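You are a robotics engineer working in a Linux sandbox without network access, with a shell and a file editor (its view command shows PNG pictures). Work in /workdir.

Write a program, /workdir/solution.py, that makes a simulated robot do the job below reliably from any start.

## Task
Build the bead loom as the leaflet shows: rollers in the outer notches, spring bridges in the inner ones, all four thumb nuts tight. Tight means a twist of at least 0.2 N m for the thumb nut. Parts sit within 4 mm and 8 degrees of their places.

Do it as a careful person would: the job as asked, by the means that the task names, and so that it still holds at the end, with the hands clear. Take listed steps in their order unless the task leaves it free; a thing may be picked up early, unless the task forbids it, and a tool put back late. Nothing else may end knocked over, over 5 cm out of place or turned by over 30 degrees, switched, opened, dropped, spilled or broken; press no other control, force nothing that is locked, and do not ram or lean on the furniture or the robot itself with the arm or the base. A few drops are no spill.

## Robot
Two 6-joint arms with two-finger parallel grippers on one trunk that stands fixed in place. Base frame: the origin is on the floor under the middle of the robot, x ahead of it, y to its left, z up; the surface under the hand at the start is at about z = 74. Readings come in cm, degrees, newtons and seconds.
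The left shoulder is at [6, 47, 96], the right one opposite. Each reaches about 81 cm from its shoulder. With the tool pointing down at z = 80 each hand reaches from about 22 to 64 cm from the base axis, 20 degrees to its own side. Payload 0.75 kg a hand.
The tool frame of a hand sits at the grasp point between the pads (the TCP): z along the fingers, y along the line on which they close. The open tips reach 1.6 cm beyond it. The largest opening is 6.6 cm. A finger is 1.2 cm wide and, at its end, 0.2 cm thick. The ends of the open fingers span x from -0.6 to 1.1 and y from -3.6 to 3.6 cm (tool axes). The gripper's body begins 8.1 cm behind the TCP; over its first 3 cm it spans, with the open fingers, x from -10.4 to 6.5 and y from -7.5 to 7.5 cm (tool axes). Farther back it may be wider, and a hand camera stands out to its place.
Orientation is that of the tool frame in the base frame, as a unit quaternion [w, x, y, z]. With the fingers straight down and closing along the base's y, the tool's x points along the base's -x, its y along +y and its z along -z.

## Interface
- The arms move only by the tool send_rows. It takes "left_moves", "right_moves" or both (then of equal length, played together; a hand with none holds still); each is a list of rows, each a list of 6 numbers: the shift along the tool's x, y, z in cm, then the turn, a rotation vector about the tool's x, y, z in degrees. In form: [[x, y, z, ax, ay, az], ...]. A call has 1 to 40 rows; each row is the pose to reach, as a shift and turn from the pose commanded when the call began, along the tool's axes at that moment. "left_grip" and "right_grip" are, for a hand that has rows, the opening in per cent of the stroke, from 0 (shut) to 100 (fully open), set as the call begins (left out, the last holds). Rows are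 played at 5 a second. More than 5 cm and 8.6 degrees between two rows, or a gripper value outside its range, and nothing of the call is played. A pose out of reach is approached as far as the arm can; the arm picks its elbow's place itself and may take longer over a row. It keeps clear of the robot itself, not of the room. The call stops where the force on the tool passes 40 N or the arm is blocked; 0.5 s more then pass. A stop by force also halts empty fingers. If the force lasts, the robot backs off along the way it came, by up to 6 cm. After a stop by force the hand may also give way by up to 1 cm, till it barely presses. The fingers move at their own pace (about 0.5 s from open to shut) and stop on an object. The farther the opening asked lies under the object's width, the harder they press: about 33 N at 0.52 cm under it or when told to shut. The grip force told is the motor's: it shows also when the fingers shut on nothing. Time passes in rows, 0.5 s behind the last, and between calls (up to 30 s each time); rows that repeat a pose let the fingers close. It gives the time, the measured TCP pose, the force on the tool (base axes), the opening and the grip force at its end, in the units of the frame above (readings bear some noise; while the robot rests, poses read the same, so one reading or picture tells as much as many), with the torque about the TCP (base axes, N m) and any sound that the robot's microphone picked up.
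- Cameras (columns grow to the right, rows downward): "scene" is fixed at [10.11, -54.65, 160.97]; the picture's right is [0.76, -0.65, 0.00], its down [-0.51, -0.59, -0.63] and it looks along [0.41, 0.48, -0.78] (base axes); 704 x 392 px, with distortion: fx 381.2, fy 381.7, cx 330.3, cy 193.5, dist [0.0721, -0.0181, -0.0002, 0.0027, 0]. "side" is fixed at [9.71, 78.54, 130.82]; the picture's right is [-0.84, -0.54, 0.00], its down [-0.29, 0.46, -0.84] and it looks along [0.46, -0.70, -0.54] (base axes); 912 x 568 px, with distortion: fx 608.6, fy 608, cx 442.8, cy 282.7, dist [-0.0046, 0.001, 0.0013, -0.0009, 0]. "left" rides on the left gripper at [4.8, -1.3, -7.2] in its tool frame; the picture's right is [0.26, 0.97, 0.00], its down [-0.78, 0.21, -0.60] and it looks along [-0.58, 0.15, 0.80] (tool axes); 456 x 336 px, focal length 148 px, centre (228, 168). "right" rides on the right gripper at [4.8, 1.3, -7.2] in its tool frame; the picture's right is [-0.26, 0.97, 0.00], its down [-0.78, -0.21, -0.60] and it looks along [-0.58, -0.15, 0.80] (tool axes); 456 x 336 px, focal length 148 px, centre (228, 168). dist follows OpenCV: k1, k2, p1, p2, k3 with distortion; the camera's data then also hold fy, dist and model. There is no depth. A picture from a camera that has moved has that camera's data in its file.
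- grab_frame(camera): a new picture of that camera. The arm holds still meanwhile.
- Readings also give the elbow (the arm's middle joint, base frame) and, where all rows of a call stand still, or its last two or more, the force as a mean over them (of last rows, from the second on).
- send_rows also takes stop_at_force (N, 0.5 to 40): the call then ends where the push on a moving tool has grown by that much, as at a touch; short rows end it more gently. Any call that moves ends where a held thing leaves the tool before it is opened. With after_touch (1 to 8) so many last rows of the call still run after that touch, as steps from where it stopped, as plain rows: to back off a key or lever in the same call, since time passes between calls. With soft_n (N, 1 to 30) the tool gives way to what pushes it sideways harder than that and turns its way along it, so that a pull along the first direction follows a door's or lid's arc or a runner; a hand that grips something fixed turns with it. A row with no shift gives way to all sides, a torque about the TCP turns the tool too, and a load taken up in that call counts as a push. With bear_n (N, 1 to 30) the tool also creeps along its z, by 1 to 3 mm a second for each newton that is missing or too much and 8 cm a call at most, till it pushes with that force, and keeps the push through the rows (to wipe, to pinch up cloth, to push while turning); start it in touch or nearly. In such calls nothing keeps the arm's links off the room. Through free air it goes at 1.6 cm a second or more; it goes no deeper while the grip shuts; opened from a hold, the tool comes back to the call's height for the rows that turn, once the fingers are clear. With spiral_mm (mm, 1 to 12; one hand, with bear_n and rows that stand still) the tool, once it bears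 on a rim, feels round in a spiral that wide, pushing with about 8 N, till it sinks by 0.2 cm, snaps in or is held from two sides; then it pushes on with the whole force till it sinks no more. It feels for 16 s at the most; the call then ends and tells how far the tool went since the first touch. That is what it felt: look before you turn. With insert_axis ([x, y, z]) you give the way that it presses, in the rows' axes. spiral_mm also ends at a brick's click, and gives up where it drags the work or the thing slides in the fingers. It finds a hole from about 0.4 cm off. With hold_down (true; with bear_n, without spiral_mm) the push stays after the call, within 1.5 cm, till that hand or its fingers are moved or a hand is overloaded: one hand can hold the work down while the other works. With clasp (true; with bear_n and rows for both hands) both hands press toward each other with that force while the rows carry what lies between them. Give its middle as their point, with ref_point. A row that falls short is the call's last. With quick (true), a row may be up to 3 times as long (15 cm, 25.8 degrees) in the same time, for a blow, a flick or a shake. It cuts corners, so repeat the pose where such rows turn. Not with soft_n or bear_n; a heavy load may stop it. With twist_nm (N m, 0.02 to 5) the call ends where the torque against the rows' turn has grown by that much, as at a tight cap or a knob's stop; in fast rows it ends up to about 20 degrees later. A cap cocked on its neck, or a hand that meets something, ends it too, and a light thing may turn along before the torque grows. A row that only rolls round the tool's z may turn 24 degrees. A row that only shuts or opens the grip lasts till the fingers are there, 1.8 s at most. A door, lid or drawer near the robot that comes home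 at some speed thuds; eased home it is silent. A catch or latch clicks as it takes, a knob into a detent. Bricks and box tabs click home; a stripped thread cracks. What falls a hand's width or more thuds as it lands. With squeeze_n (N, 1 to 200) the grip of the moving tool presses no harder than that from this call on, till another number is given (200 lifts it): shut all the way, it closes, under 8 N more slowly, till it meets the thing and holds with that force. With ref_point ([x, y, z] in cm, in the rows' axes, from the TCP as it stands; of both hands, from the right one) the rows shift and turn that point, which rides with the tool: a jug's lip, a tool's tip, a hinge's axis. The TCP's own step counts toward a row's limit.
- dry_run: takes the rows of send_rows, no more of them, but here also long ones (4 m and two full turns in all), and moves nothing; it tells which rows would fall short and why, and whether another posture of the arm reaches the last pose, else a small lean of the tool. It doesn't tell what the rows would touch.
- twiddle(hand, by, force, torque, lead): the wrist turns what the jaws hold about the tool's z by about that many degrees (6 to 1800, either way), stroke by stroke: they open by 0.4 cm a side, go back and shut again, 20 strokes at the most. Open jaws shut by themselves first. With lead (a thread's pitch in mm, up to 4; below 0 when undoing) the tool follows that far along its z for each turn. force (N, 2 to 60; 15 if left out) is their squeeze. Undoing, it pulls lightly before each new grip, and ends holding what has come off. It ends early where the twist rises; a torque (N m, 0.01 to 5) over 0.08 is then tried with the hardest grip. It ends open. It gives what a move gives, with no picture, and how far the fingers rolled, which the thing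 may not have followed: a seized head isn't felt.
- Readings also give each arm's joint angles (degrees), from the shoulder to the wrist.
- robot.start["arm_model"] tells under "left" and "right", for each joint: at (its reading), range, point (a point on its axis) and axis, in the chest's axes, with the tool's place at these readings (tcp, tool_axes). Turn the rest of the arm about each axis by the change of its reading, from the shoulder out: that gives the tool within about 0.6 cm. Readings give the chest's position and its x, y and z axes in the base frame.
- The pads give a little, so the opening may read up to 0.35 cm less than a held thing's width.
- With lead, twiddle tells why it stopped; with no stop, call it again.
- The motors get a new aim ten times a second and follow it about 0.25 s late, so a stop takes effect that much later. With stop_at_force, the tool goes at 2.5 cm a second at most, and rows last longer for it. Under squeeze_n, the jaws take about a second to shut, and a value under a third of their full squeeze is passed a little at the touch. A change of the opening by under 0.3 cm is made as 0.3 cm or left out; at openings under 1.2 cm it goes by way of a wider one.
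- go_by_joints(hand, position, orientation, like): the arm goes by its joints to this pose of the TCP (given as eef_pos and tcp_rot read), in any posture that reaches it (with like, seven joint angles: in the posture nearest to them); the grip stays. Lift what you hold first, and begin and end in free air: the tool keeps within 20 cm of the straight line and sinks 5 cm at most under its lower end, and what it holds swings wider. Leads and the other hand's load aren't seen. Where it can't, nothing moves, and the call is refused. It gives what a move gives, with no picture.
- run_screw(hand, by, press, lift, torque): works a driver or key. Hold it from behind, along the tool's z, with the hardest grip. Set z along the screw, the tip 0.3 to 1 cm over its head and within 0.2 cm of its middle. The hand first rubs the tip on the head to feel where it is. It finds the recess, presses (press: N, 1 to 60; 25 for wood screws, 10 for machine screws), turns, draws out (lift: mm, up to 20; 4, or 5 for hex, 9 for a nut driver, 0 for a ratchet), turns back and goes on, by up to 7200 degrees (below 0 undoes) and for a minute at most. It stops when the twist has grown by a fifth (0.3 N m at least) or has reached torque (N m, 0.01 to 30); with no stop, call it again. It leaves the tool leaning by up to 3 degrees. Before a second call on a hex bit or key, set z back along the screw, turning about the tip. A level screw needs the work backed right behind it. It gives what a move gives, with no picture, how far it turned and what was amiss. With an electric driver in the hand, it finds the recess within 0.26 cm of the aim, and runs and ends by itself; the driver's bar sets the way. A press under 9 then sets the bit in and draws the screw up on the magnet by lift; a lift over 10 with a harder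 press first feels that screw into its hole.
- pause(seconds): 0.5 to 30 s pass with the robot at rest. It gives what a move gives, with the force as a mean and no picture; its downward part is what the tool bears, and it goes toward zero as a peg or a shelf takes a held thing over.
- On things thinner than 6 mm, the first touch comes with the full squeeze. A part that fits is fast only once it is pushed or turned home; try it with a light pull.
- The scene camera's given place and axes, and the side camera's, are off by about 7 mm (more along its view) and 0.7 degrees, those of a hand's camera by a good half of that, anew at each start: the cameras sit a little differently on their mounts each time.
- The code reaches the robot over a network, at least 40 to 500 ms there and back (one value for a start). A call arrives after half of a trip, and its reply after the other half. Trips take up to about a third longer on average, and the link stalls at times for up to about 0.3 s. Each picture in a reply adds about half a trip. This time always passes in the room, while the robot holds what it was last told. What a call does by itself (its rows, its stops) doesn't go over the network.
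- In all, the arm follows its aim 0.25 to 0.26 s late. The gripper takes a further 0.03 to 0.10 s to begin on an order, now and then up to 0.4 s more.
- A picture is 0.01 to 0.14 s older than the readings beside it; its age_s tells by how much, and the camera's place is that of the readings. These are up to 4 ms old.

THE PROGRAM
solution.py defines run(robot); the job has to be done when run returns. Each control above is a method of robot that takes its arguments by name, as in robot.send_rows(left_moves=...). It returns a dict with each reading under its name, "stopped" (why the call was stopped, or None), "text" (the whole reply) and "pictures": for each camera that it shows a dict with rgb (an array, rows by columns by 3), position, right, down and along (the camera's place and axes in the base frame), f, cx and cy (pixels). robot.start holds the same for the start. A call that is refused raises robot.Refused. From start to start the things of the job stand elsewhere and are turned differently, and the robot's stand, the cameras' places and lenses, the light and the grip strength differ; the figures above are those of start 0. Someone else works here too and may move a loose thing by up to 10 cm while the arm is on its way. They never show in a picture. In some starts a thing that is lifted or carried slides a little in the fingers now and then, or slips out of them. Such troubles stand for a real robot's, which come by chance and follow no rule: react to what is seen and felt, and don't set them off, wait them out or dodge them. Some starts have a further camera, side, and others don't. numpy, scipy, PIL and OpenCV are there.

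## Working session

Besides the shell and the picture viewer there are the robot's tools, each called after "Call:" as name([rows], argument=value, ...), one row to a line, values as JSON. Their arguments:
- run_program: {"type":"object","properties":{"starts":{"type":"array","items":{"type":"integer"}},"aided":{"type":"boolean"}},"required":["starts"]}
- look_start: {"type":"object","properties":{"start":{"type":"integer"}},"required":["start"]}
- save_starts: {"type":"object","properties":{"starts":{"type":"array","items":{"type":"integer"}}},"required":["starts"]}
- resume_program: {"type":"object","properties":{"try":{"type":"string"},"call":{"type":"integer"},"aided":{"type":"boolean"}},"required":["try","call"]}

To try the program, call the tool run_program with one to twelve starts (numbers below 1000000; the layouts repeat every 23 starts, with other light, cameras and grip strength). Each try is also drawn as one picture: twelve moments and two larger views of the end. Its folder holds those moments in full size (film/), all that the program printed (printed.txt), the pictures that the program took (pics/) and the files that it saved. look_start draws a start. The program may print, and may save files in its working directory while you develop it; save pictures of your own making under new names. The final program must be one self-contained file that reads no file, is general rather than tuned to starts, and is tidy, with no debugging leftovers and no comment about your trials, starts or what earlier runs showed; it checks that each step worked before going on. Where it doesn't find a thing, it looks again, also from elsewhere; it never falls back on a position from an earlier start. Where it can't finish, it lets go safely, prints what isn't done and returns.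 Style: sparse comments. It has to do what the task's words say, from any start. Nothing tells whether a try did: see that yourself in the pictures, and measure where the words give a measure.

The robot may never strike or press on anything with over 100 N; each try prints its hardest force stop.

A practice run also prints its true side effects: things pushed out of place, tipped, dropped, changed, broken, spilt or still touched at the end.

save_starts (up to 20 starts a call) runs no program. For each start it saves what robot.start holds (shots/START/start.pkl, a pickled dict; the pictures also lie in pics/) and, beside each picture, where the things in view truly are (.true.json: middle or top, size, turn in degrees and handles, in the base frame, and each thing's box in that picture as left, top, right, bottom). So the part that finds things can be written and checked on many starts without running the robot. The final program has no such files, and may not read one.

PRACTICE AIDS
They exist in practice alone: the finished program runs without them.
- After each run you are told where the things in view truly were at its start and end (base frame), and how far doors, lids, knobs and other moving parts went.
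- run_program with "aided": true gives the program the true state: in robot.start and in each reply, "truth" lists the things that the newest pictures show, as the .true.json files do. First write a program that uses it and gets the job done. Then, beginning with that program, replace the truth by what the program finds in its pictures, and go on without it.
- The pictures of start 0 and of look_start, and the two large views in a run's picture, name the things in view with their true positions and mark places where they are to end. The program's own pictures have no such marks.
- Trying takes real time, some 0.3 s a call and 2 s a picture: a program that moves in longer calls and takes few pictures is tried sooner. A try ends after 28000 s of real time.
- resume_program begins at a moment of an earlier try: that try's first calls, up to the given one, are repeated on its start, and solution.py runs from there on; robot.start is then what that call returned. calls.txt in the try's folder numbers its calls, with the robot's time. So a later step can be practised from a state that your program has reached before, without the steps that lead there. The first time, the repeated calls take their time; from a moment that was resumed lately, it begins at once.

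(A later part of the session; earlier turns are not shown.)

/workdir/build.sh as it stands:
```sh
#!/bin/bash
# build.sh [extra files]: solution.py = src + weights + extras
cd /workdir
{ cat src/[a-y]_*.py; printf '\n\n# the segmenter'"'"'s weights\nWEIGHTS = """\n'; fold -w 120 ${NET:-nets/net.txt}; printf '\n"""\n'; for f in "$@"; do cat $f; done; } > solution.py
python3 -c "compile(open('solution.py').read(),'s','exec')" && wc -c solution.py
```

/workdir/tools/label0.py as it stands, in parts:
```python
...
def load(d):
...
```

Call:
run_program(starts=[1,4,9], aided=true)

```text
start 1: the program ran to its end; ended at 138 s after 67 calls; force stops 0; side effects: none; picture: runs/011_start1/film.png
truly, at the start (base frame, cm): loom base middle [48.4, 4.8, 78.4], turned -161.0 degrees; warp roller middle [42.4, 60.1, 75.1], turned -115.0 degrees; spring bridge middle [44.5, 40.0, 76.3], turned -90.0 degrees; loom cheek middle [57.0, 32.3, 77.5], turned -90.0 degrees; clamp bar middle [52.8, 34.4, 75.3], turned -68.0 degrees; loom cheek middle [56.9, 44.7, 77.5], turned -45.0 degrees; clamp bar middle [44.7, 32.9, 75.3], turned -117.0 degrees; warp roller middle [47.4, -33.4, 75.1], turned 101.0 degrees; spring bridge middle [44.5, -23.0, 76.3], turned -90.0 degrees; loom cheek middle [57.0, -15.3, 77.5], turned -90.0 degrees; clamp bar middle [51.7, -17.1, 75.3], turned 73.0 degrees; loom cheek middle [57.0, -25.7, 77.5], turned -90.0 degrees; clamp bar middle [45.6, -10.5, 75.3], turned -7.0 degrees; thumb nut middle [28.7, 25.7, 74.7], turned 138.0 degrees; thumb nut middle [38.0, 32.7, 75.5], turned -124.0 degrees; thumb nut middle [35.6, -22.6, 74.8], turned 95.0 degrees
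truly, at the end (base frame, cm): loom base middle [43.9, 0.5, 78.4], turned -142.0 degrees; warp roller middle [42.4, 60.1, 75.1], turned -115.0 degrees; spring bridge middle [44.5, 40.0, 76.3], turned -90.0 degrees; loom cheek middle [57.0, 32.3, 77.5], turned -90.0 degrees; clamp bar middle [52.8, 34.4, 75.3], turned -68.0 degrees; loom cheek middle [56.9, 44.7, 77.5], turned -45.0 degrees; clamp bar middle [44.7, 32.9, 75.3], turned -117.0 degrees; warp roller middle [48.5, -34.3, 75.1], turned 94.0 degrees; spring bridge middle [46.4, -25.4, 76.3], turned -86.0 degrees; loom cheek middle [58.2, -16.8, 77.5], turned -85.0 degrees; clamp bar middle [53.1, -19.0, 75.3], turned 77.0 degrees; loom cheek middle [59.0, -27.1, 77.5], turned -86.0 degrees; clamp bar middle [46.6, -12.9, 75.3], turned -3.0 degrees; thumb nut middle [28.7, 25.7, 74.7], turned 138.0 degrees; thumb nut middle [38.0, 32.7, 75.5], turned -124.0 degrees; thumb nut middle [35.8, -22.8, 74.7], turned 86.0 degrees
[40 70s] survey 16 base [48.74  4.98] 19.5 front 25.0 [array([-0.03, -0.19,  0.48,  0.57, -1.54, -0.96]), array([-0.73, -0.14,  0.07,  2.6 , -1.32,  1.19])]
[44 88s] at stud [-0.03 -0.08  0.33] F [-0.1, -0.9, 1.0] M [0.14, 0.11, -0.02] open 3.0
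[45 90s] shut [ 0.03 -0.02  0.22] F [-1.2, 1.5, 2.6] M [-0.03, -0.03, -0.04] open 0.52
[46 96s] dragged [ 0.7   0.6  -0.16] F [-3.4, 9.6, 1.7] M [-0.03, -0.08, -0.06] open 0.52
[47 97s] opened [ 0.71  0.62 -0.16] F [0.5, -0.7, 0.0] M [-0.02, 0.03, 0.01] open 3.04
[52 106s] base from [48.74  4.98] 19 to [44.44  1.47] 35.7 wanted [38.    8.65] 90
[56 114s] at stud [-0.05 -0.04 -0.03] F [0.3, -0.6, 1.7] M [0.14, 0.01, 0.02] open 3.0
[57 115s] shut [ 0.02  0.02 -0.09] F [-1.5, 1.4, 2.8] M [0.01, 0.01, 0.02] open 0.52
[58 118s] dragged [ 0.09  0.21 -0.14] F [3.7, -5.9, 1.0] M [0.19, 0.09, -0.07] open 0.52
[59 120s] opened [ 0.11  0.21 -0.14] F [-0.2, -0.5, 0.4] M [0.01, 0.01, 0.02] open 3.04
[64 129s] base from [44.44  1.47] 36 to [44.31  0.76] 38.3 wanted [38.    8.65] 90
[64 129s] plan [inf, inf, np.float64(13.2), np.float64(1.3)] 0.3s
[67 138s] inspect cheek [ 57.33 -25.5   77.55] up [0.01 0.   1.  ] moved [0. 0.] fix [-0.18  0.08  0.02 -0.01 -0.07 -0.07]
Traceback (most recent call last):
  File "solution.py", line 2149, in run
    try: _run(robot)
         ~~~~^^^^^^^
  File "solution.py", line 2085, in run
    J.inspect(arm,part,part.T@g.T);c,g,place=J.plan(arm,part,[(0,T) for T in J.seat_poses(seat)],31,1.);J.take(arm,part,g);local=inv(base.T)@place
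    ~~~~~~~~~^^^^^^^^^^^^^^^^^^^^^
  File "solution.py", line 2113, in <lambda>
    old=getattr(cls,name);setattr(cls,name,lambda s,*a,**k:f(old,s,*a,**k))
                                                           ~^^^^^^^^^^^^^^
  File "solution.py", line 2138, in _
    try: return old(s,arm,part,*a)
                ~~~^^^^^^^^^^^^^^^
  File "solution.py", line 1163, in inspect
    raise Trouble(f'the {part.kind} is no longer where it was')
<run_path>.Trouble: the cheek is no longer where it was
            ~^^^^^^^^^^^^^^
  File "solution.py", line 2138, in _
    try: return old(s,arm,part,*a)
                ~~~^^^^^^^^^^^^^^^
  File "solution.py", line 1163, in inspect
    raise Trouble(f'the {part.kind} is no longer where it was')
<run_path>.Trouble: the cheek is no longer where it was

start 4: the program ran to its end; ended at 144 s after 66 calls; force stops 0; side effects: none; picture: runs/011_start4/film.png
truly, at the start (base frame, cm): loom base middle [44.6, -0.2, 78.4], turned -21.0 degrees; warp roller middle [44.5, 35.0, 75.9], turned -90.0 degrees; spring bridge middle [44.5, 30.0, 76.3], turned -90.0 degrees; loom cheek middle [57.0, 22.3, 77.5], turned -90.0 degrees; clamp bar middle [51.3, 22.3, 75.3], turned -90.0 degrees; loom cheek middle [57.3, 29.4, 77.5], turned -17.0 degrees; clamp bar middle [35.3, 30.9, 74.5], turned -90.0 degrees; warp roller middle [44.5, -38.0, 75.9], turned -90.0 degrees; spring bridge middle [35.2, -31.7, 76.1], turned -91.0 degrees; loom cheek middle [69.4, -35.9, 76.7], turned 1.0 degrees; clamp bar middle [35.8, -20.4, 74.9], turned -89.0 degrees; loom cheek middle [57.0, -35.7, 77.5], turned -90.0 degrees; clamp bar middle [45.8, -19.8, 75.2], turned 43.0 degrees; thumb nut middle [30.8, 15.0, 74.7],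 turned 171.0 degrees; thumb nut middle [40.0, 24.9, 75.5], turned 90.0 degrees; thumb nut middle [39.6, -26.4, 75.5], turned 173.0 degrees
truly, at the end (base frame, cm): loom base middle [43.4, 4.9, 78.4], turned -44.0 degrees; warp roller middle [46.4, 37.0, 75.9], turned -90.0 degrees; spring bridge middle [46.4, 31.9, 76.3], turned -90.0 degrees; loom cheek middle [58.8, 24.1, 77.5], turned -90.0 degrees; clamp bar middle [53.1, 24.1, 75.3], turned -90.0 degrees; loom cheek middle [59.2, 31.2, 77.5], turned -17.0 degrees; clamp bar middle [35.3, 30.9, 74.5], turned -90.0 degrees; warp roller middle [44.5, -38.0, 75.9], turned -90.0 degrees; spring bridge middle [35.2, -31.7, 76.1], turned -91.0 degrees; loom cheek middle [69.4, -35.9, 76.7], turned 1.0 degrees; clamp bar middle [35.8, -20.4, 74.9], turned -89.0 degrees; loom cheek middle [57.0, -35.7, 77.5], turned -90.0 degrees; clamp bar middle [45.8, -19.8, 75.2], turned 43.0 degrees; thumb nut middle [30.3, 15.5, 74.7], turned 172.0 degrees; thumb nut middle [41.9, 26.8, 75.5], turned 90.0 degrees; thumb nut middle [39.6, -26.4, 75.5], turned 173.0 degrees
.96,  0.23,  0.43,  5.44,  3.37, -5.78]), array([ 0.6 , -0.14,  0.24,  1.07, -0.48, -0.64])]
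[44 94s] at stud [-0.01  0.11  0.28] F [-0.1, 0.5, 2.2] M [0.11, -0.03, 0.02] open 3.0
[45 95s] shut [-0.01  0.14  0.18] F [-1.5, 2.4, 1.9] M [-0.01, -0.02, -0.07] open 0.54
[46 101s]   > send_rows {} STOP: stopped in row 25 (left hand): the held thing left the tool; the commanded pose is now the measured one | stopped in row 25 (left hand): the held thing left the tool; the commanded pose is now the measured one
[46 101s] dragged [-0.53 -0.65  0.04] F [-2.3, 3.3, -0.2] M [-0.05, -0.11, -0.01] open 0.0
[47 102s] opened [-0.47 -0.69  0.02] F [-1.1, 0.4, 0.2] M [0.04, 0.12, 0.02] open 3.0
[52 110s] base from [43.93  0.58] -20 to [41.54  4.84] -39.3 wanted [38.   -0.71] -90
[56 122s] at stud [ 0.11 -0.09  0.05] F [0.0, -1.0, 1.9] M [0.08, 0.14, 0.02] open 3.0
[57 123s] shut [ 0.01 -0.02 -0.03] F [0.8, -0.1, 1.4] M [-0.01, 0.04, -0.01] open 0.54
[58 127s] dragged [-1.06 -0.45 -0.11] F [-6.0, 0.6, -1.1] M [0.0, 0.0, 0.02] open 0.55
[59 128s] opened [-0.05  0.21 -0.12] F [-2.0, 2.8, 0.9] M [0.05, 0.05, 0.02] open 3.05
[64 136s] base from [41.54  4.84] -39 to [42.51  5.58] -43.1 wanted [38.   -0.71] -90
[64 136s] plan [inf, np.float64(1.3), np.float64(5.4), inf] 0.2s
[66 144s] inspect cheek [55.88 23.24 77.51] up [0.   0.01 1.  ] moved [0. 0.] fix [ 0.12 -0.55 -0.31 -1.07 -0.15  0.09]
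Traceback (most recent call last):
  File "solution.py", line 2149, in run
    try: _run(robot)
         ~~~~^^^^^^^
  File "solution.py", line 2085, in run
    J.inspect(arm,part,part.T@g.T);c,g,place=J.plan(arm,part,[(0,T) for T in J.seat_poses(seat)],31,1.);J.take(arm,part,g);local=inv(base.T)@place
    ~~~~~~~~~^^^^^^^^^^^^^^^^^^^^^
  File "solution.py", line 2113, in <lambda>
    old=getattr(cls,name);setattr(cls,name,lambda s,*a,**k:f(old,s,*a,**k))
                                                           ~^^^^^^^^^^^^^^
  File "solution.py", line 2138, in _
    try: return old(s,arm,part,*a)
                ~~~^^^^^^^^^^^^^^^
  File "solution.py", line 1163, in inspect
    raise Trouble(f'the {part.kind} is no longer where it was')
<run_path>.Trouble: the cheek is no longer where it was
            ~^^^^^^^^^^^^^^
  File "solution.py", line 2138, in _
    try: return old(s,arm,part,*a)
                ~~~^^^^^^^^^^^^^^^
  File "solution.py", line 1163, in inspect
    raise Trouble(f'the {part.kind} is no longer where it was')
<run_path>.Trouble: the cheek is no longer where it was

start 9: the program ran to its end; ended at 181 s after 91 calls; force stops 0; side effects: none; picture: runs/011_start9/film.png
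truly, at the start (base frame, cm): loom base middle [39.7, -2.1, 78.4], turned 126.0 degrees; warp roller middle [53.4, 35.4, 75.9], turned -114.0 degrees; spring bridge middle [44.5, 30.0, 76.3], turned -90.0 degrees; loom cheek middle [57.1, 27.7, 77.5], turned 140.0 degrees; clamp bar middle [44.9, 24.2, 75.3], turned 93.0 degrees; loom cheek middle [67.9, 34.6, 76.7], turned 56.0 degrees; clamp bar middle [35.3, 23.5, 74.5], turned -90.0 degrees; warp roller middle [44.5, -38.0, 75.9], turned -90.0 degrees; spring bridge middle [44.5, -33.0, 76.3], turned -90.0 degrees; loom cheek middle [57.5, -21.1, 77.5], turned 74.0 degrees; clamp bar middle [51.1, -22.4, 75.3], turned -86.0 degrees; loom cheek middle [58.4, -32.4, 77.5], turned -42.0 degrees; clamp bar middle [42.5, -26.9, 75.3], turned -5.0 degrees; thumb nut middle [33.5, 17.2, 74.7], turned 49.0 degrees; thumb nut middle [40.5, 22.2, 75.5], turned -15.0 degrees; thumb nut middle [35.5, -30.9, 74.8], turned 42.0 degrees
truly, at the end (base frame, cm): loom base middle [35.5, -1.2, 78.4], turned 110.0 degrees; warp roller middle [53.4, 35.4, 75.9], turned -114.0 degrees; spring bridge middle [44.5, 30.0, 76.3], turned -90.0 degrees; loom cheek middle [27.6, 6.5, 78.2], turned -70.0 degrees; clamp bar middle [44.9, 24.2, 75.3], turned 93.0 degrees; loom cheek middle [67.9, 34.6, 76.7], turned 56.0 degrees; clamp bar middle [35.3, 23.5, 74.5], turned -90.0 degrees; warp roller middle [44.5, -38.0, 75.9], turned -90.0 degrees; spring bridge middle [44.5, -33.0, 76.3], turned -90.0 degrees; loom cheek middle [57.5, -21.1, 77.5], turned 74.0 degrees; clamp bar middle [51.1, -22.4, 75.3], turned -86.0 degrees; loom cheek middle [58.4, -32.4, 77.5], turned -42.0 degrees; clamp bar middle [42.5, -26.9, 75.3], turned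 -5.0 degrees; thumb nut middle [33.5, 17.2, 74.7], turned 49.0 degrees; thumb nut middle [40.5, 22.2, 75.5], turned -15.0 degrees; thumb nut middle [35.5, -30.9, 74.8], turned 42.0 degrees
 [0.3, -1.6, 1.6]
[82 170s]   h -6.5 [-0.04 -0.01 -6.31] F [-0.8, -0.3, 2.0]
[83 172s]   h -7.2 [-0.04  0.01 -6.98] F [-0.2, 1.1, 0.9]
[84 173s]   h -7.7 [-0.06 -0.01 -7.24] F [-1.7, 3.9, 9.4]
[85 174s]   h -8.2 [-0.05 -0.02 -7.24] F [-3.0, 7.2, 19.3]
[87 175s]   held [ 0.01 -0.01  0.    0.48  0.06  0.07] support [ 75. 115.] open 1.74
Traceback (most recent call last):
  File "solution.py", line 2149, in run
    try: _run(robot)
         ~~~~^^^^^^^
  File "solution.py", line 2098, in run
    arm.go(at(-7.6),free=False);J.look(arm);J.release(arm,g.width+1.2);part.on,part.T=base,local;J.travel(arm,shifted(arm.tool(),5*Z),OPEN);J.look(arm)
                                                                                                                                            ~~~~~~^^^^^
  File "solution.py", line 2113, in <lambda>
    old=getattr(cls,name);setattr(cls,name,lambda s,*a,**k:f(old,s,*a,**k))
                                                           ~^^^^^^^^^^^^^^
  File "solution.py", line 2134, in _
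    v=old(s,arm,*a,**k);keep(s,v);DEV['view']=v;return v
  File "solution.py", line 1064, in look
    self.scene.update(view)
    ~~~~~~~~~~~~~~~~~^^^^^^
  File "solution.py", line 800, in update
    adjust([view], list(priors), priors, [8, 5, 3, 2, 2], self.bodies())
    ~~~~~~^^^^^^^^^^^^^^^^^^^^^^^^^^^^^^^^^^^^^^^^^^^^^^^^^^^^^^^^^^^^^^
  File "solution.py", line 490, in adjust
    K @ offset(now, carrier @ T, body.shape.middle), np.array(spread, float))
        ~~~~~~^^^^^^^^^^^^^^^^^^^^^^^^^^^^^^^^^^^^^
  File "solution.py", line 335, in offset
    return np.r_[apply(B, point) - apply(A, point), rotvec(B[:3, :3] @ A[:3, :3].T)]
                                                    ~~~~~~^^^^^^^^^^^^^^^^^^^^^^^^^
  File "solution.py", line 23, in rotvec
    return np.degrees(Rotation.from_matrix(R[:3, :3]).as_rotvec())
                      ~~~~~~~~~~~~~~~~~~~~^^^^^^^^^^^
  File "scipy/spatial/transform/_rotation.pyx", line 1143, in scipy.spatial.transform._rotation.Rotation.from_matrix
ValueError: Non-positive determinant (left-handed or null coordinate frame) in rotation matrix 0: [[ 0.    0.   -0.  ]
 [ 0.    0.   -0.  ]
 [-0.   -0.    0.14]].
~~~~~~~~^^^^^^^^^^^
  File "scipy/spatial/transform/_rotation.pyx", line 1143, in scipy.spatial.transform._rotation.Rotation.from_matrix
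ValueError: Non-positive determinant (left-handed or null coordinate frame) in rotation matrix 0: [[ 0.    0.   -0.  ]
 [ 0.    0.   -0.  ]
 [-0.   -0.    0.14]].
```

```bash
cd /workdir
grep -v '^ \|Traceback' runs/011_start9/printed.txt | cut -c1-220; head -1 runs/011_start4/printed.txt; python3 -c "
import pickle;L=pickle.load(open('runs/011_start9/log.pkl','rb'));print(L[-2]['truth'][0])"
```

```text
[40 75s] survey 16 base [39.37 -2.02] -54.8 front 25.0 [array([-2.24,  0.07,  0.27,  6.03, -0.98, -0.84]), array([-0.95, -0.27,  0.47,  1.58,  1.  , -2.76])]
[44 93s] at stud [-0.   -0.01  0.14] F [0.8, 0.1, 2.8] M [-0.14, 0.05, 0.06] open 3.01
[45 94s] shut [-0.01 -0.03  0.12] F [1.0, 1.0, 1.9] M [-0.1, 0.06, -0.01] open 0.54
[46 98s] dragged [ 0.58 -0.68 -0.15] F [4.2, 1.3, -2.4] M [-0.14, 0.03, 0.0] open 0.54
[47 99s] opened [-0.07 -0.01 -0.02] F [3.2, 3.8, -2.2] M [-0.1, 0.05, 0.02] open 3.04
[52 107s] base from [39.37 -2.02] -55 to [35.29 -1.17] -70.4 wanted [38.  -1.5] -90
[56 117s] at stud [ 0.02 -0.04  0.03] F [1.4, 0.5, 2.0] M [-0.1, 0.07, 0.0] open 3.01
[57 118s] shut [ 0.01 -0.04  0.  ] F [0.8, -0.9, 2.7] M [-0.06, 0.05, -0.06] open 0.54
[58 120s] dragged [ 0.89 -0.69 -0.  ] F [1.1, -5.4, 0.9] M [0.03, -0.16, 0.1] open 0.54
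[59 121s] opened [-0.02  0.02 -0.01] F [-1.2, -1.7, 0.3] M [-0.05, 0.04, 0.01] open 3.04
[64 130s] base from [35.29 -1.17] -70 to [35.25 -1.23] -70.5 wanted [38.  -1.5] -90
[64 130s] plan [np.float64(45.3), inf, inf, np.float64(4.5)] 0.2s
[67 142s] inspect cheek [56.87 27.61 77.53] up [0.   0.01 1.  ] moved [0.12 0.64] fix [-0.26 -0.05  0.16  0.4  -0.44 -0.02]
[67 142s] take left cheek tilt 0 cost 0.0 q [ -21.  -30.   53.   -0.   67. -161.]
[72 150s]   took: open 1.74
[75 160s]   held [-0.06  0.   -0.01  0.52 -0.05  0.65] support [75. 99.] open 1.74
[78 164s] above [-0.03 -0.04  0.39]
[79 165s]   h -0.2 [ 0.02  0.11 -0.21] F [0.0, -0.6, 1.0]
[80 166s]   h -0.7 [-0.07  0.1  -0.7 ] F [-2.2, 2.8, 0.5]
[81 168s]   h -1.2 [-0.04  0.02 -1.1 ] F [0.3, -1.6, 1.6]
[82 170s]   h -6.5 [-0.04 -0.01 -6.31] F [-0.8, -0.3, 2.0]
[83 172s]   h -7.2 [-0.04  0.01 -6.98] F [-0.2, 1.1, 0.9]
[84 173s]   h -7.7 [-0.06 -0.01 -7.24] F [-1.7, 3.9, 9.4]
[85 174s]   h -8.2 [-0.05 -0.02 -7.24] F [-3.0, 7.2, 19.3]
[87 175s]   held [ 0.01 -0.01  0.    0.48  0.06  0.07] support [ 75. 115.] open 1.74
ValueError: Non-positive determinant (left-handed or null coordinate frame) in rotation matrix 0: [[ 0.    0.   -0.  ]
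~~~~~~~~^^^^^^^^^^^
ValueError: Non-positive determinant (left-handed or null coordinate frame) in rotation matrix 0: [[ 0.    0.   -0.  ]

[40 74s] survey 16 base [43.93  0.58] -20.5 front 25.0 [array([-0.96,  0.23,  0.43,  5.44,  3.37, -5.78]), array([ 0.6 , -0.14,  0.24,  1.07, -0.48, -0.64])]
{'name': 'loom base', 'centre': [35.5, -1.2, 78.4], 'size': [29.0, 13.4, 8.9], 'yaw': 110.0, 'tilt': 0, 'foot_top_z': [74.0, 82.9]}
```

View /workdir/runs/011_start9/film.png

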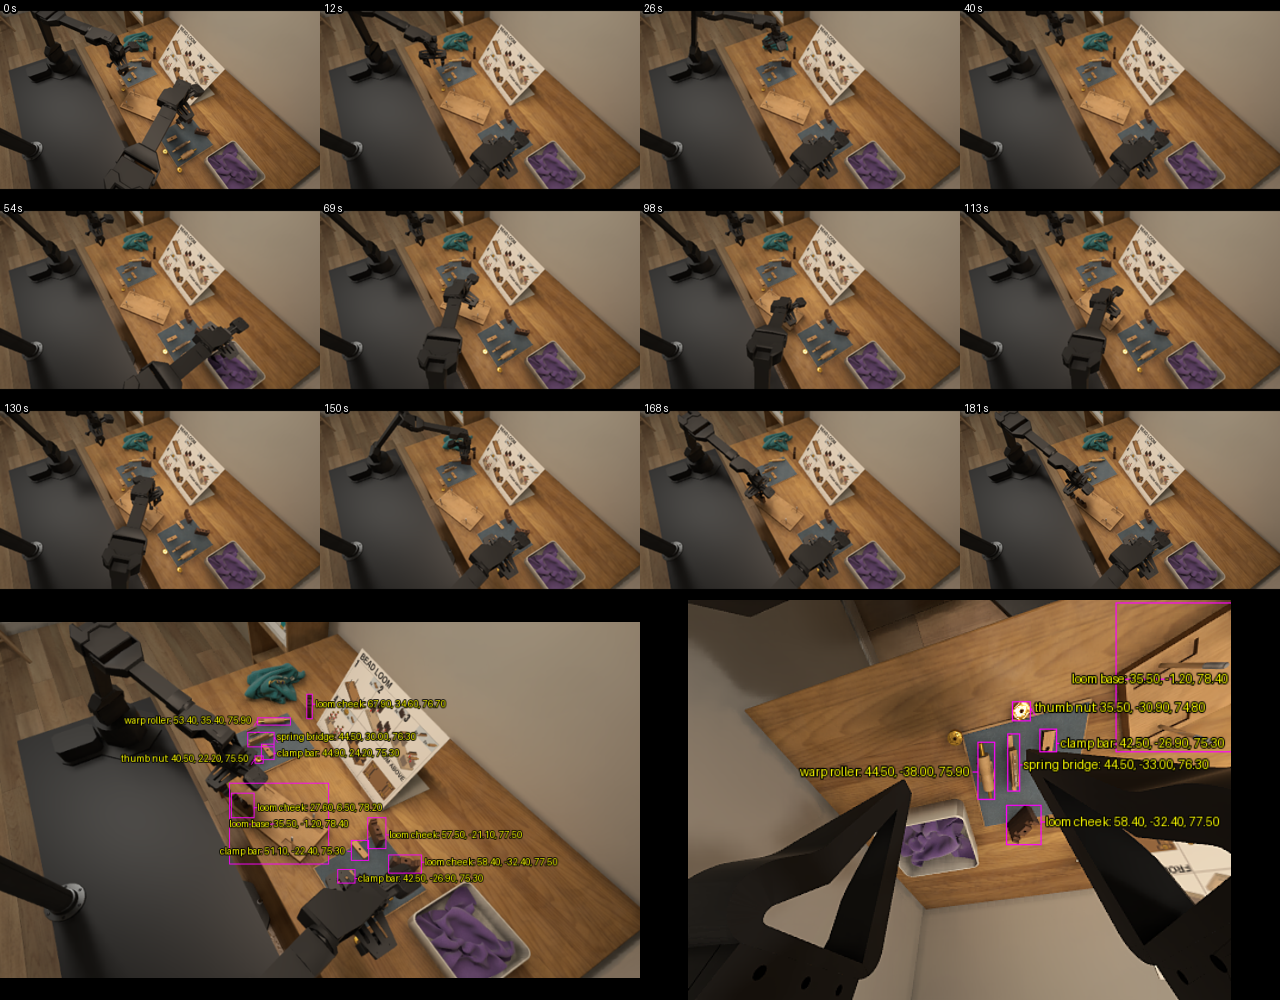

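```bash
cd /workdir && wc -l src/*.py exp/*.py tools/*.py && cat build.sh
```

```text
    71 src/a_math.py
   120 src/b_shapes.py
    65 src/c_arm.py
    56 src/d_net.py
   276 src/e_fit.py
   212 src/f_scene.py
    80 src/g_plan.py
   122 src/h_motion.py
   193 src/i_job.py
    45 exp/arm0.py
    43 exp/collect.py
    51 exp/dev.py
    41 exp/e1.py
    15 exp/fric.py
    18 exp/servo.py
    13 exp/servo2.py
    12 tools/chkm.py
    13 tools/chkm2.py
    19 tools/common.py
    37 tools/dims.py
    30 tools/fing.py
    89 tools/fing2.py
    33 tools/fitcams.py
    15 tools/fr.py
    19 tools/fr2.py
    31 tools/kin.py
   103 tools/label0.py
    18 tools/label1.py
    76 tools/lib.py
    76 tools/lib0.py
    20 tools/ortho.py
     5 tools/showlab.py
     3 tools/shownet.py
     6 tools/sv.py
    13 tools/sv2.py
    11 tools/sv3.py
    35 tools/t_scene.py
   123 tools/train.py
  2208 total
#!/bin/bash
# build.sh [extra files]: solution.py = src + weights + extras
cd /workdir
{ cat src/[a-y]_*.py; printf '\n\n# the segmenter'"'"'s weights\nWEIGHTS = """\n'; fold -w 120 ${NET:-nets/net.txt}; printf '\n"""\n'; for f in "$@"; do cat $f; done; } > solution.py
python3 -c "compile(open('solution.py').read(),'s','exec')" && wc -c solution.py
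```

```bash
cd /workdir && cat src/a_math.py src/b_shapes.py src/c_arm.py src/d_net.py
```

```text
import base64
import itertools
import zlib

import cv2
import numpy as np
from scipy import ndimage
from scipy.spatial.transform import Rotation

X, Y, Z = np.eye(3)


def unit(v):
    return v / (np.linalg.norm(v, axis=-1, keepdims=True) + 1e-12)


def rot(v):
    """Rotation matrix of a rotation vector in degrees."""
    return cv2.Rodrigues(np.radians(np.asarray(v, float)))[0]


def rotvec(R):
    return np.degrees(Rotation.from_matrix(R[:3, :3]).as_rotvec())


def pose(p=(0, 0, 0), R=None):
    T = np.eye(4)
    T[:3, 3] = p
    if R is not None:
        T[:3, :3] = R
    return T


def inv(T):
    return pose(-T[:3, :3].T @ T[:3, 3], T[:3, :3].T)


def apply(T, P):
    return np.asarray(P, float) @ T[:3, :3].T + T[:3, 3]


def shifted(T, d):
    return pose(T[:3, 3] + d, T[:3, :3])


def frame(y, z):
    """Axes with exactly this z and with y as near to the given one as can be."""
    z = unit(np.asarray(z, float))
    x = unit(np.cross(y, z))
    return np.column_stack([x, np.cross(z, x), z])


def angle(a, b):
    return np.degrees(np.arctan2(np.linalg.norm(np.cross(a, b)), np.dot(a, b)))


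def gap(A, B):
    return np.linalg.norm(A[:3, 3] - B[:3, 3]), np.linalg.norm(rotvec(A[:3, :3].T @ B[:3, :3]))


def heading(deg):
    return np.array([np.cos(np.radians(deg)), np.sin(np.radians(deg)), 0.0])


def downward(yaw):
    """Tool axes with the fingers down and the camera looking along this heading."""
    return frame(heading(yaw + 90), -Z)


def grid(*spans):
    return np.stack(np.meshgrid(*spans, indexing='ij'), -1)


# ---------------------------------------------------------------- shapes (cm)

class Shape:
    """A union of boxes (low, high) and rods (axis, centre, radius, half length), with the edges that show."""

    def __init__(self, boxes=(), rods=(), holes=(), step=0.25):
        self.boxes = np.array(boxes, float).reshape(-1, 2, 3)
        self.rods = [(a, np.array(c, float), r, h) for a, c, r, h in rods]
        self.step = step
        edges = [self.creases()] if len(boxes) else []
        for a, c, r, h in self.rods:
            edges += [self.ring(a, c + s * h * np.eye(3)[a], r) for s in (-1, 1)]
        edges += [self.ring(2, np.array(c, float), r) for c, r in holes]
        self.edges = np.vstack(edges)
        self.low, self.high = self.edges[:, :3].min(0), self.edges[:, :3].max(0)
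        self.middle = (self.low + self.high) / 2
        self.radius = np.linalg.norm(self.high - self.low) / 2
        self.pieces = [grid(*box.T).reshape(-1, 3) for box in self.boxes]
        self.pieces += [np.vstack([self.ring(a, c + s * h * np.eye(3)[a], r)[:, :3] for s in (-1, 1)])
                        for a, c, r, h in self.rods]
        self.corners = np.vstack(self.pieces)
        P = np.random.default_rng(0).uniform(self.low, self.high, (600, 3))
        self.filling = P[self.distance(P) < 0][:120]

    def along(self, a, b):
        n = max(1, round(np.linalg.norm(b - a) / self.step))
        return np.hstack([a + np.outer((np.arange(n) + 0.5) / n, b - a), np.tile((b - a) / n, (n, 1))])

    def ring(self, axis, centre, radius):
        n = max(10, round(2 * np.pi * radius / self.step))
        t = np.arange(n)[:, None] * 2 * np.pi / n
        u, v = np.eye(3)[axis - 2], np.eye(3)[axis - 1]
        return np.hstack([centre + radius * (np.cos(t) * u + np.sin(t) * v),
                          2 * np.pi * radius / n * (np.cos(t) * v - np.sin(t) * u)])

    def creases(self):
        cuts = [np.unique(self.boxes[:, :, i].round(4)) for i in range(3)]
        out = []
        for a in range(3):
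            u, v, w = np.eye(3)[[a - 2, a - 1, a]]
            probes = 0.01 * np.array([u + v, u - v, -u - v, v - u])
            for s, t, i in itertools.product(cuts[a - 2], cuts[a - 1], range(len(cuts[a]) - 1)):
                p, q = (s * u + t * v + c * w for c in cuts[a][i:i + 2])
                P = ((p + q) / 2 + probes)[:, None]
                if ((P > self.boxes[:, 0]) & (P < self.boxes[:, 1])).all(2).any(1).sum() % 2:
                    out.append(self.along(p, q))
        return np.vstack(out)

    def outline(self, eye):
        """Points and tangents of all edges, with the rods' contours as seen from the eye."""
        out = [self.edges]
        for a, c, r, h in self.rods:
            w = np.eye(3)[a]
            v = (eye - c) * (1 - w)
            k = r / (np.linalg.norm(v) + 1e-9)
            for s in (-1, 1) if k < 1 else ():
                p = c + r * (k * unit(v) + s * np.sqrt(1 - k * k) * np.cross(w, unit(v)))
                out.append(self.along(p - h * w, p + h * w))
        return np.vstack(out)

    def hit(self, eye, D, shrink=0.0):
        """Where the rays eye + t D first enter the shape; inf where they miss it."""
        D = np.where(np.abs(D) < 1e-9, 1e-9, D)
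        best = np.full(len(D), np.inf)
        for low, high in self.boxes:
            a, b = (low + shrink - eye) / D, (high - shrink - eye) / D
            t0, t1 = np.minimum(a, b).max(1), np.maximum(a, b).min(1)
            best = np.where((t0 < t1) & (t0 > 0), np.minimum(best, t0), best)
        for k, c, r, h in self.rods:
            e, flat = eye - c, 1 - np.eye(3)[k]
            A, B = (D * D) @ flat, D @ (e * flat)
            root = np.sqrt(np.maximum(B * B - A * (e * e @ flat - (r - shrink) ** 2), 0))
            a, b = (shrink - h - e[k]) / D[:, k], (h - shrink - e[k]) / D[:, k]
            t0 = np.maximum((-B - root) / A, np.minimum(a, b))
            t1 = np.minimum((root - B) / A, np.maximum(a, b))
            best = np.where((t0 < t1) & (t0 > 0), np.minimum(best, t0), best)
        return best

    def distance(self, P):
        """Signed distance of points from the surface."""
        q = [np.maximum(low - P, P - high) for low, high in self.boxes]
        for k, c, r, h in self.rods:
            e = P - c
            q.append(np.stack([np.hypot(e[:, k - 1], e[:, k - 2]) - r, np.abs(e[:, k]) - h,
                               np.full(len(P), -9.0)], 1))
        q = np.array(q)
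        return (np.linalg.norm(np.maximum(q, 0), axis=2) + np.minimum(q.max(2), 0)).min(0)


def block(x, y, z):
    """A box from three spans; a single number is a half width."""
    return np.array([(-s, s) if np.isscalar(s) else sorted(s) for s in (x, y, z)]).T


TABLE, MAT = 74.0, 0.8
STUD_X, STUD_Y, STUD_TOP, PLATE, POCKET = 10.0, 4.8, 8.9, 1.8, 1.4
NOTCH_X, NOTCH_Z, SEAT_Z = 1.88, 4.12, 4.9
SIGNS = (-1, 1)

SHAPES = {
    'base': Shape(
        [block(14.5, 6.7, (0, POCKET)), block(14.5, STUD_Y - 1.0, (0, PLATE)), block(STUD_X - 3.6, 6.7, (0, PLATE))]
        + [block(14.5, (s * (STUD_Y + 1.0), s * 6.7), (0, PLATE)) for s in SIGNS]
        + [block((s * (STUD_X + 3.6), s * 14.5), 6.7, (0, PLATE)) for s in SIGNS],
        [(2, (s * STUD_X, t * STUD_Y, (STUD_TOP + POCKET) / 2), 0.25, (STUD_TOP - POCKET) / 2)
         for s in SIGNS for t in SIGNS], step=0.45),
    'mat': Shape([block(11.8, 10.4, (0, MAT - 0.1)), block(11.4, 10.0, (0, MAT))], step=0.7),
    'cheek': Shape(
        [block(3.5, 0.9, (0, NOTCH_Z)), block(NOTCH_X - 0.48, 0.9, (0, SEAT_Z))]
        + [block((s * (NOTCH_X + 0.48), s * 3.5), 0.9, (0, SEAT_Z)) for s in SIGNS]
        + [block((s * 3.1, s * 3.5), 0.9, (0, 5.5)) for s in SIGNS],
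        holes=[((0, 0, SEAT_Z), 0.34), ((0, 0, 0), 0.34)]),
    'roller': Shape(rods=[(0, (0, 0, 0), 1.1, 3.7), (0, (0, 0, 0), 0.39, 6.0)]),
    'bridge': Shape([block(3.72, 0.6, (0, 2.4)), block(5.8, 0.4, (0, 0.8))], [(0, (0, 0, 2.62), 0.28, 3.2)]),
    'bar': Shape([block(2.9, 0.9, (0, 1.1))], holes=[((0, 0, 1.1), 0.34), ((0, 0, 0), 0.34)]),
    'nut': Shape(rods=[(2, (0, 0, 0.9), 1.27, 0.5), (2, (0, 0, 0.2), 0.7, 0.2)],
                 holes=[((0, 0, 1.4), 0.3), ((0, 0, 0), 0.3)], step=0.2),
}


# ---------------------------------------------------------------- arm geometry

TIP = np.array([0.34, 0.0, 1.6])
OPEN = 6.6


def finger(opening, side, lengths):
    """Corners of one finger's cross-sections at these distances from its end."""
    return np.array([[x, side * (opening / 2 + y), TIP[2] - s] for s in lengths
                     for x, y in ((-0.146 - 0.353 * s, 0.096 * s), (0.828 + 0.204 * s, 0.096 * s),
                                  (0.828 + 0.204 * s, 0.16 + 0.42 * s), (-0.146 - 0.353 * s, 0.16 + 0.42 * s))])


class Chain:
    """An arm's kinematics, and the slack between the pose that it reads and its true one."""

    FLANGE = np.column_stack([-Z, Y, X])
    # joint offsets, sag of three joints, shoulder place, tool shift and lean
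    SLACK = np.array([1.5, 1.5, 2.0, 3.5, 3.5, 3.5, 0.4, 0.4, 0.6, 0.3, 0.3, 0.5, 0.08, 0.08, 0.15, 0.2, 0.2])

    def __init__(self, start, name):
        model = start['arm_model'][name]
        P = np.array(model['point'])
        self.name, self.side = name, 1 if name == 'left' else -1
        self.shoulder = P[1] + start['chest position']
        self.links = [np.linalg.norm(v) for v in (P[3] - P[1], P[5] - P[3], model['tcp'] - P[5])]
        self.slack = np.zeros(len(self.SLACK))
        self.mount = None

    def joints(self, T):
        a, b, c = self.links
        w = T[:3, 3] - c * T[:3, 2] - self.shoulder
        d = np.linalg.norm(w)
        waist = np.arctan2(w[1], w[0])
        lift = -np.arcsin(w[2] / d) - np.arccos(np.clip((d * d + a * a - b * b) / (2 * d * a), -1, 1))
        elbow = np.arccos(np.clip((d * d - a * a - b * b) / (2 * a * b), -1, 1))
        W = (rot(Z * np.degrees(waist)) @ rot(Y * np.degrees(lift + elbow))).T @ T[:3, :3] @ self.FLANGE.T
        return np.degrees([waist, lift, elbow, np.arctan2(W[1, 0], -W[2, 0]),
                           np.arccos(np.clip(W[0, 0], -1, 1)), np.arctan2(W[0, 1], W[0, 2])])

    def forward(self, q):
        upper = rot(Z * q[0]) @ rot(Y * q[1])
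        fore = upper @ rot(Y * q[2])
        hand = fore @ rot(X * q[3]) @ rot(Y * q[4]) @ rot(X * q[5])
        return pose(self.shoulder + np.array([upper[:, 0], fore[:, 0], hand[:, 0]]).T @ self.links, hand @ self.FLANGE)

    def stretch(self, T):
        return np.linalg.norm(T[:3, 3] - self.links[2] * T[:3, 2] - self.shoulder)

    def true(self, reading, slack=None):
        s = self.slack if slack is None else slack
        q = self.joints(reading)
        upper, fore, hand = np.cos(np.radians([q[1], q[1] + q[2], q[1] + q[2] + q[4]]))
        q = q + s[:6] + [0, s[6] * 2 * (upper + fore - 1.6), s[7] * 3 * (fore - 0.9), 0, s[8] * hand, 0]
        return shifted(self.forward(q), s[9:12]) @ pose(s[12:15], rot([s[15], s[16], 0]))

    def aim(self, T):
        """The reading at which the tool truly is at T."""
        A = T
        for _ in range(3):
            B = self.true(A)
            A = pose(A[:3, 3] + T[:3, 3] - B[:3, 3], T[:3, :3] @ B[:3, :3].T @ A[:3, :3])
        return A


# ---------------------------------------------------------------- telling what each pixel shows

CLASSES = ['other', 'table', 'mat', 'leaflet', 'base', 'cheek', 'roller', 'bridge', 'bar', 'nut', 'finger']
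CLASS = {name: i for i, name in enumerate(CLASSES)}
# kernel size, channels in, channels out
LAYERS = [(3, 12, 24), (3, 24, 24), (1, 96, 32), (3, 32, 32), (1, 128, 40), (3, 40, 40), (1, 160, 40),
          (3, 40, 40), (3, 40, 40), (3, 40, 40), (1, 40, 40), (3, 40, 40), (1, 40, 32), (3, 32, 32),
          (1, 32, 24), (3, 24, 24), (1, 24, 4 * len(CLASSES))]


class Segmenter:
    """A small U-net that gives each class's probability at each pixel of a hand camera's picture."""

    def __init__(self, packed):
        data, self.layers = zlib.decompress(base64.b85decode(''.join(packed.split()))), []
        for k, m, n in LAYERS:
            scale, bias = np.frombuffer(data, np.float16, 2 * n).astype(np.float32).reshape(2, n)
            self.layers.append((np.frombuffer(data, np.int8, k * k * m * n, 4 * n).reshape(k, k, m, n) * scale, bias))
            data = data[4 * n + k * k * m * n:]

    def __call__(self, rgb):
        layers = iter(self.layers)

        def convolve(x, stride=1):
            kernel, bias = next(layers)
            k, (h, w, _) = len(kernel), x.shape
            x = np.pad(x, [(k // 2 * stride,) * 2] * 2 + [(0, 0)])
            return sum(x[i * stride:, j * stride:][:h, :w] @ kernel[i, j] for i in range(k) for j in range(k)) + bias

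        def layer(x, stride=1):
            return np.maximum(convolve(x, stride), 0)

        def fold(x):
            h, w, c = x.shape
            return x.reshape(h // 2, 2, w // 2, 2, c).swapaxes(1, 2).reshape(h // 2, w // 2, 4 * c)

        rows, columns, _ = rgb.shape
        x = np.log(np.pad(rgb, [(0, -rows % 16), (0, -columns % 16), (0, 0)], 'edge') + np.float32(12))
        grey = x.mean(2, keepdims=True)
        x, skips = 1.5 * (grey - 4.6) + 4 * (x - grey), []
        for _ in range(3):
            x = layer(fold(x))
            x = x + layer(x)
            skips.append(x)
        x = layer(fold(x))
        for stride in (1, 2, 4):
            x = x + layer(x, stride)
        for skip in skips[::-1]:
            x = skip + cv2.resize(convolve(x), skip.shape[1::-1], interpolation=cv2.INTER_LINEAR)
            x = x + layer(x)
        h, w, _ = x.shape
        x = convolve(x).reshape(h, w, 2, 2, -1).transpose(4, 0, 2, 1, 3).reshape(-1, 2 * h, 2 * w)[:, :rows, :columns]
        x = np.exp(x - x.max(0))
        return x / x.sum(0)
```

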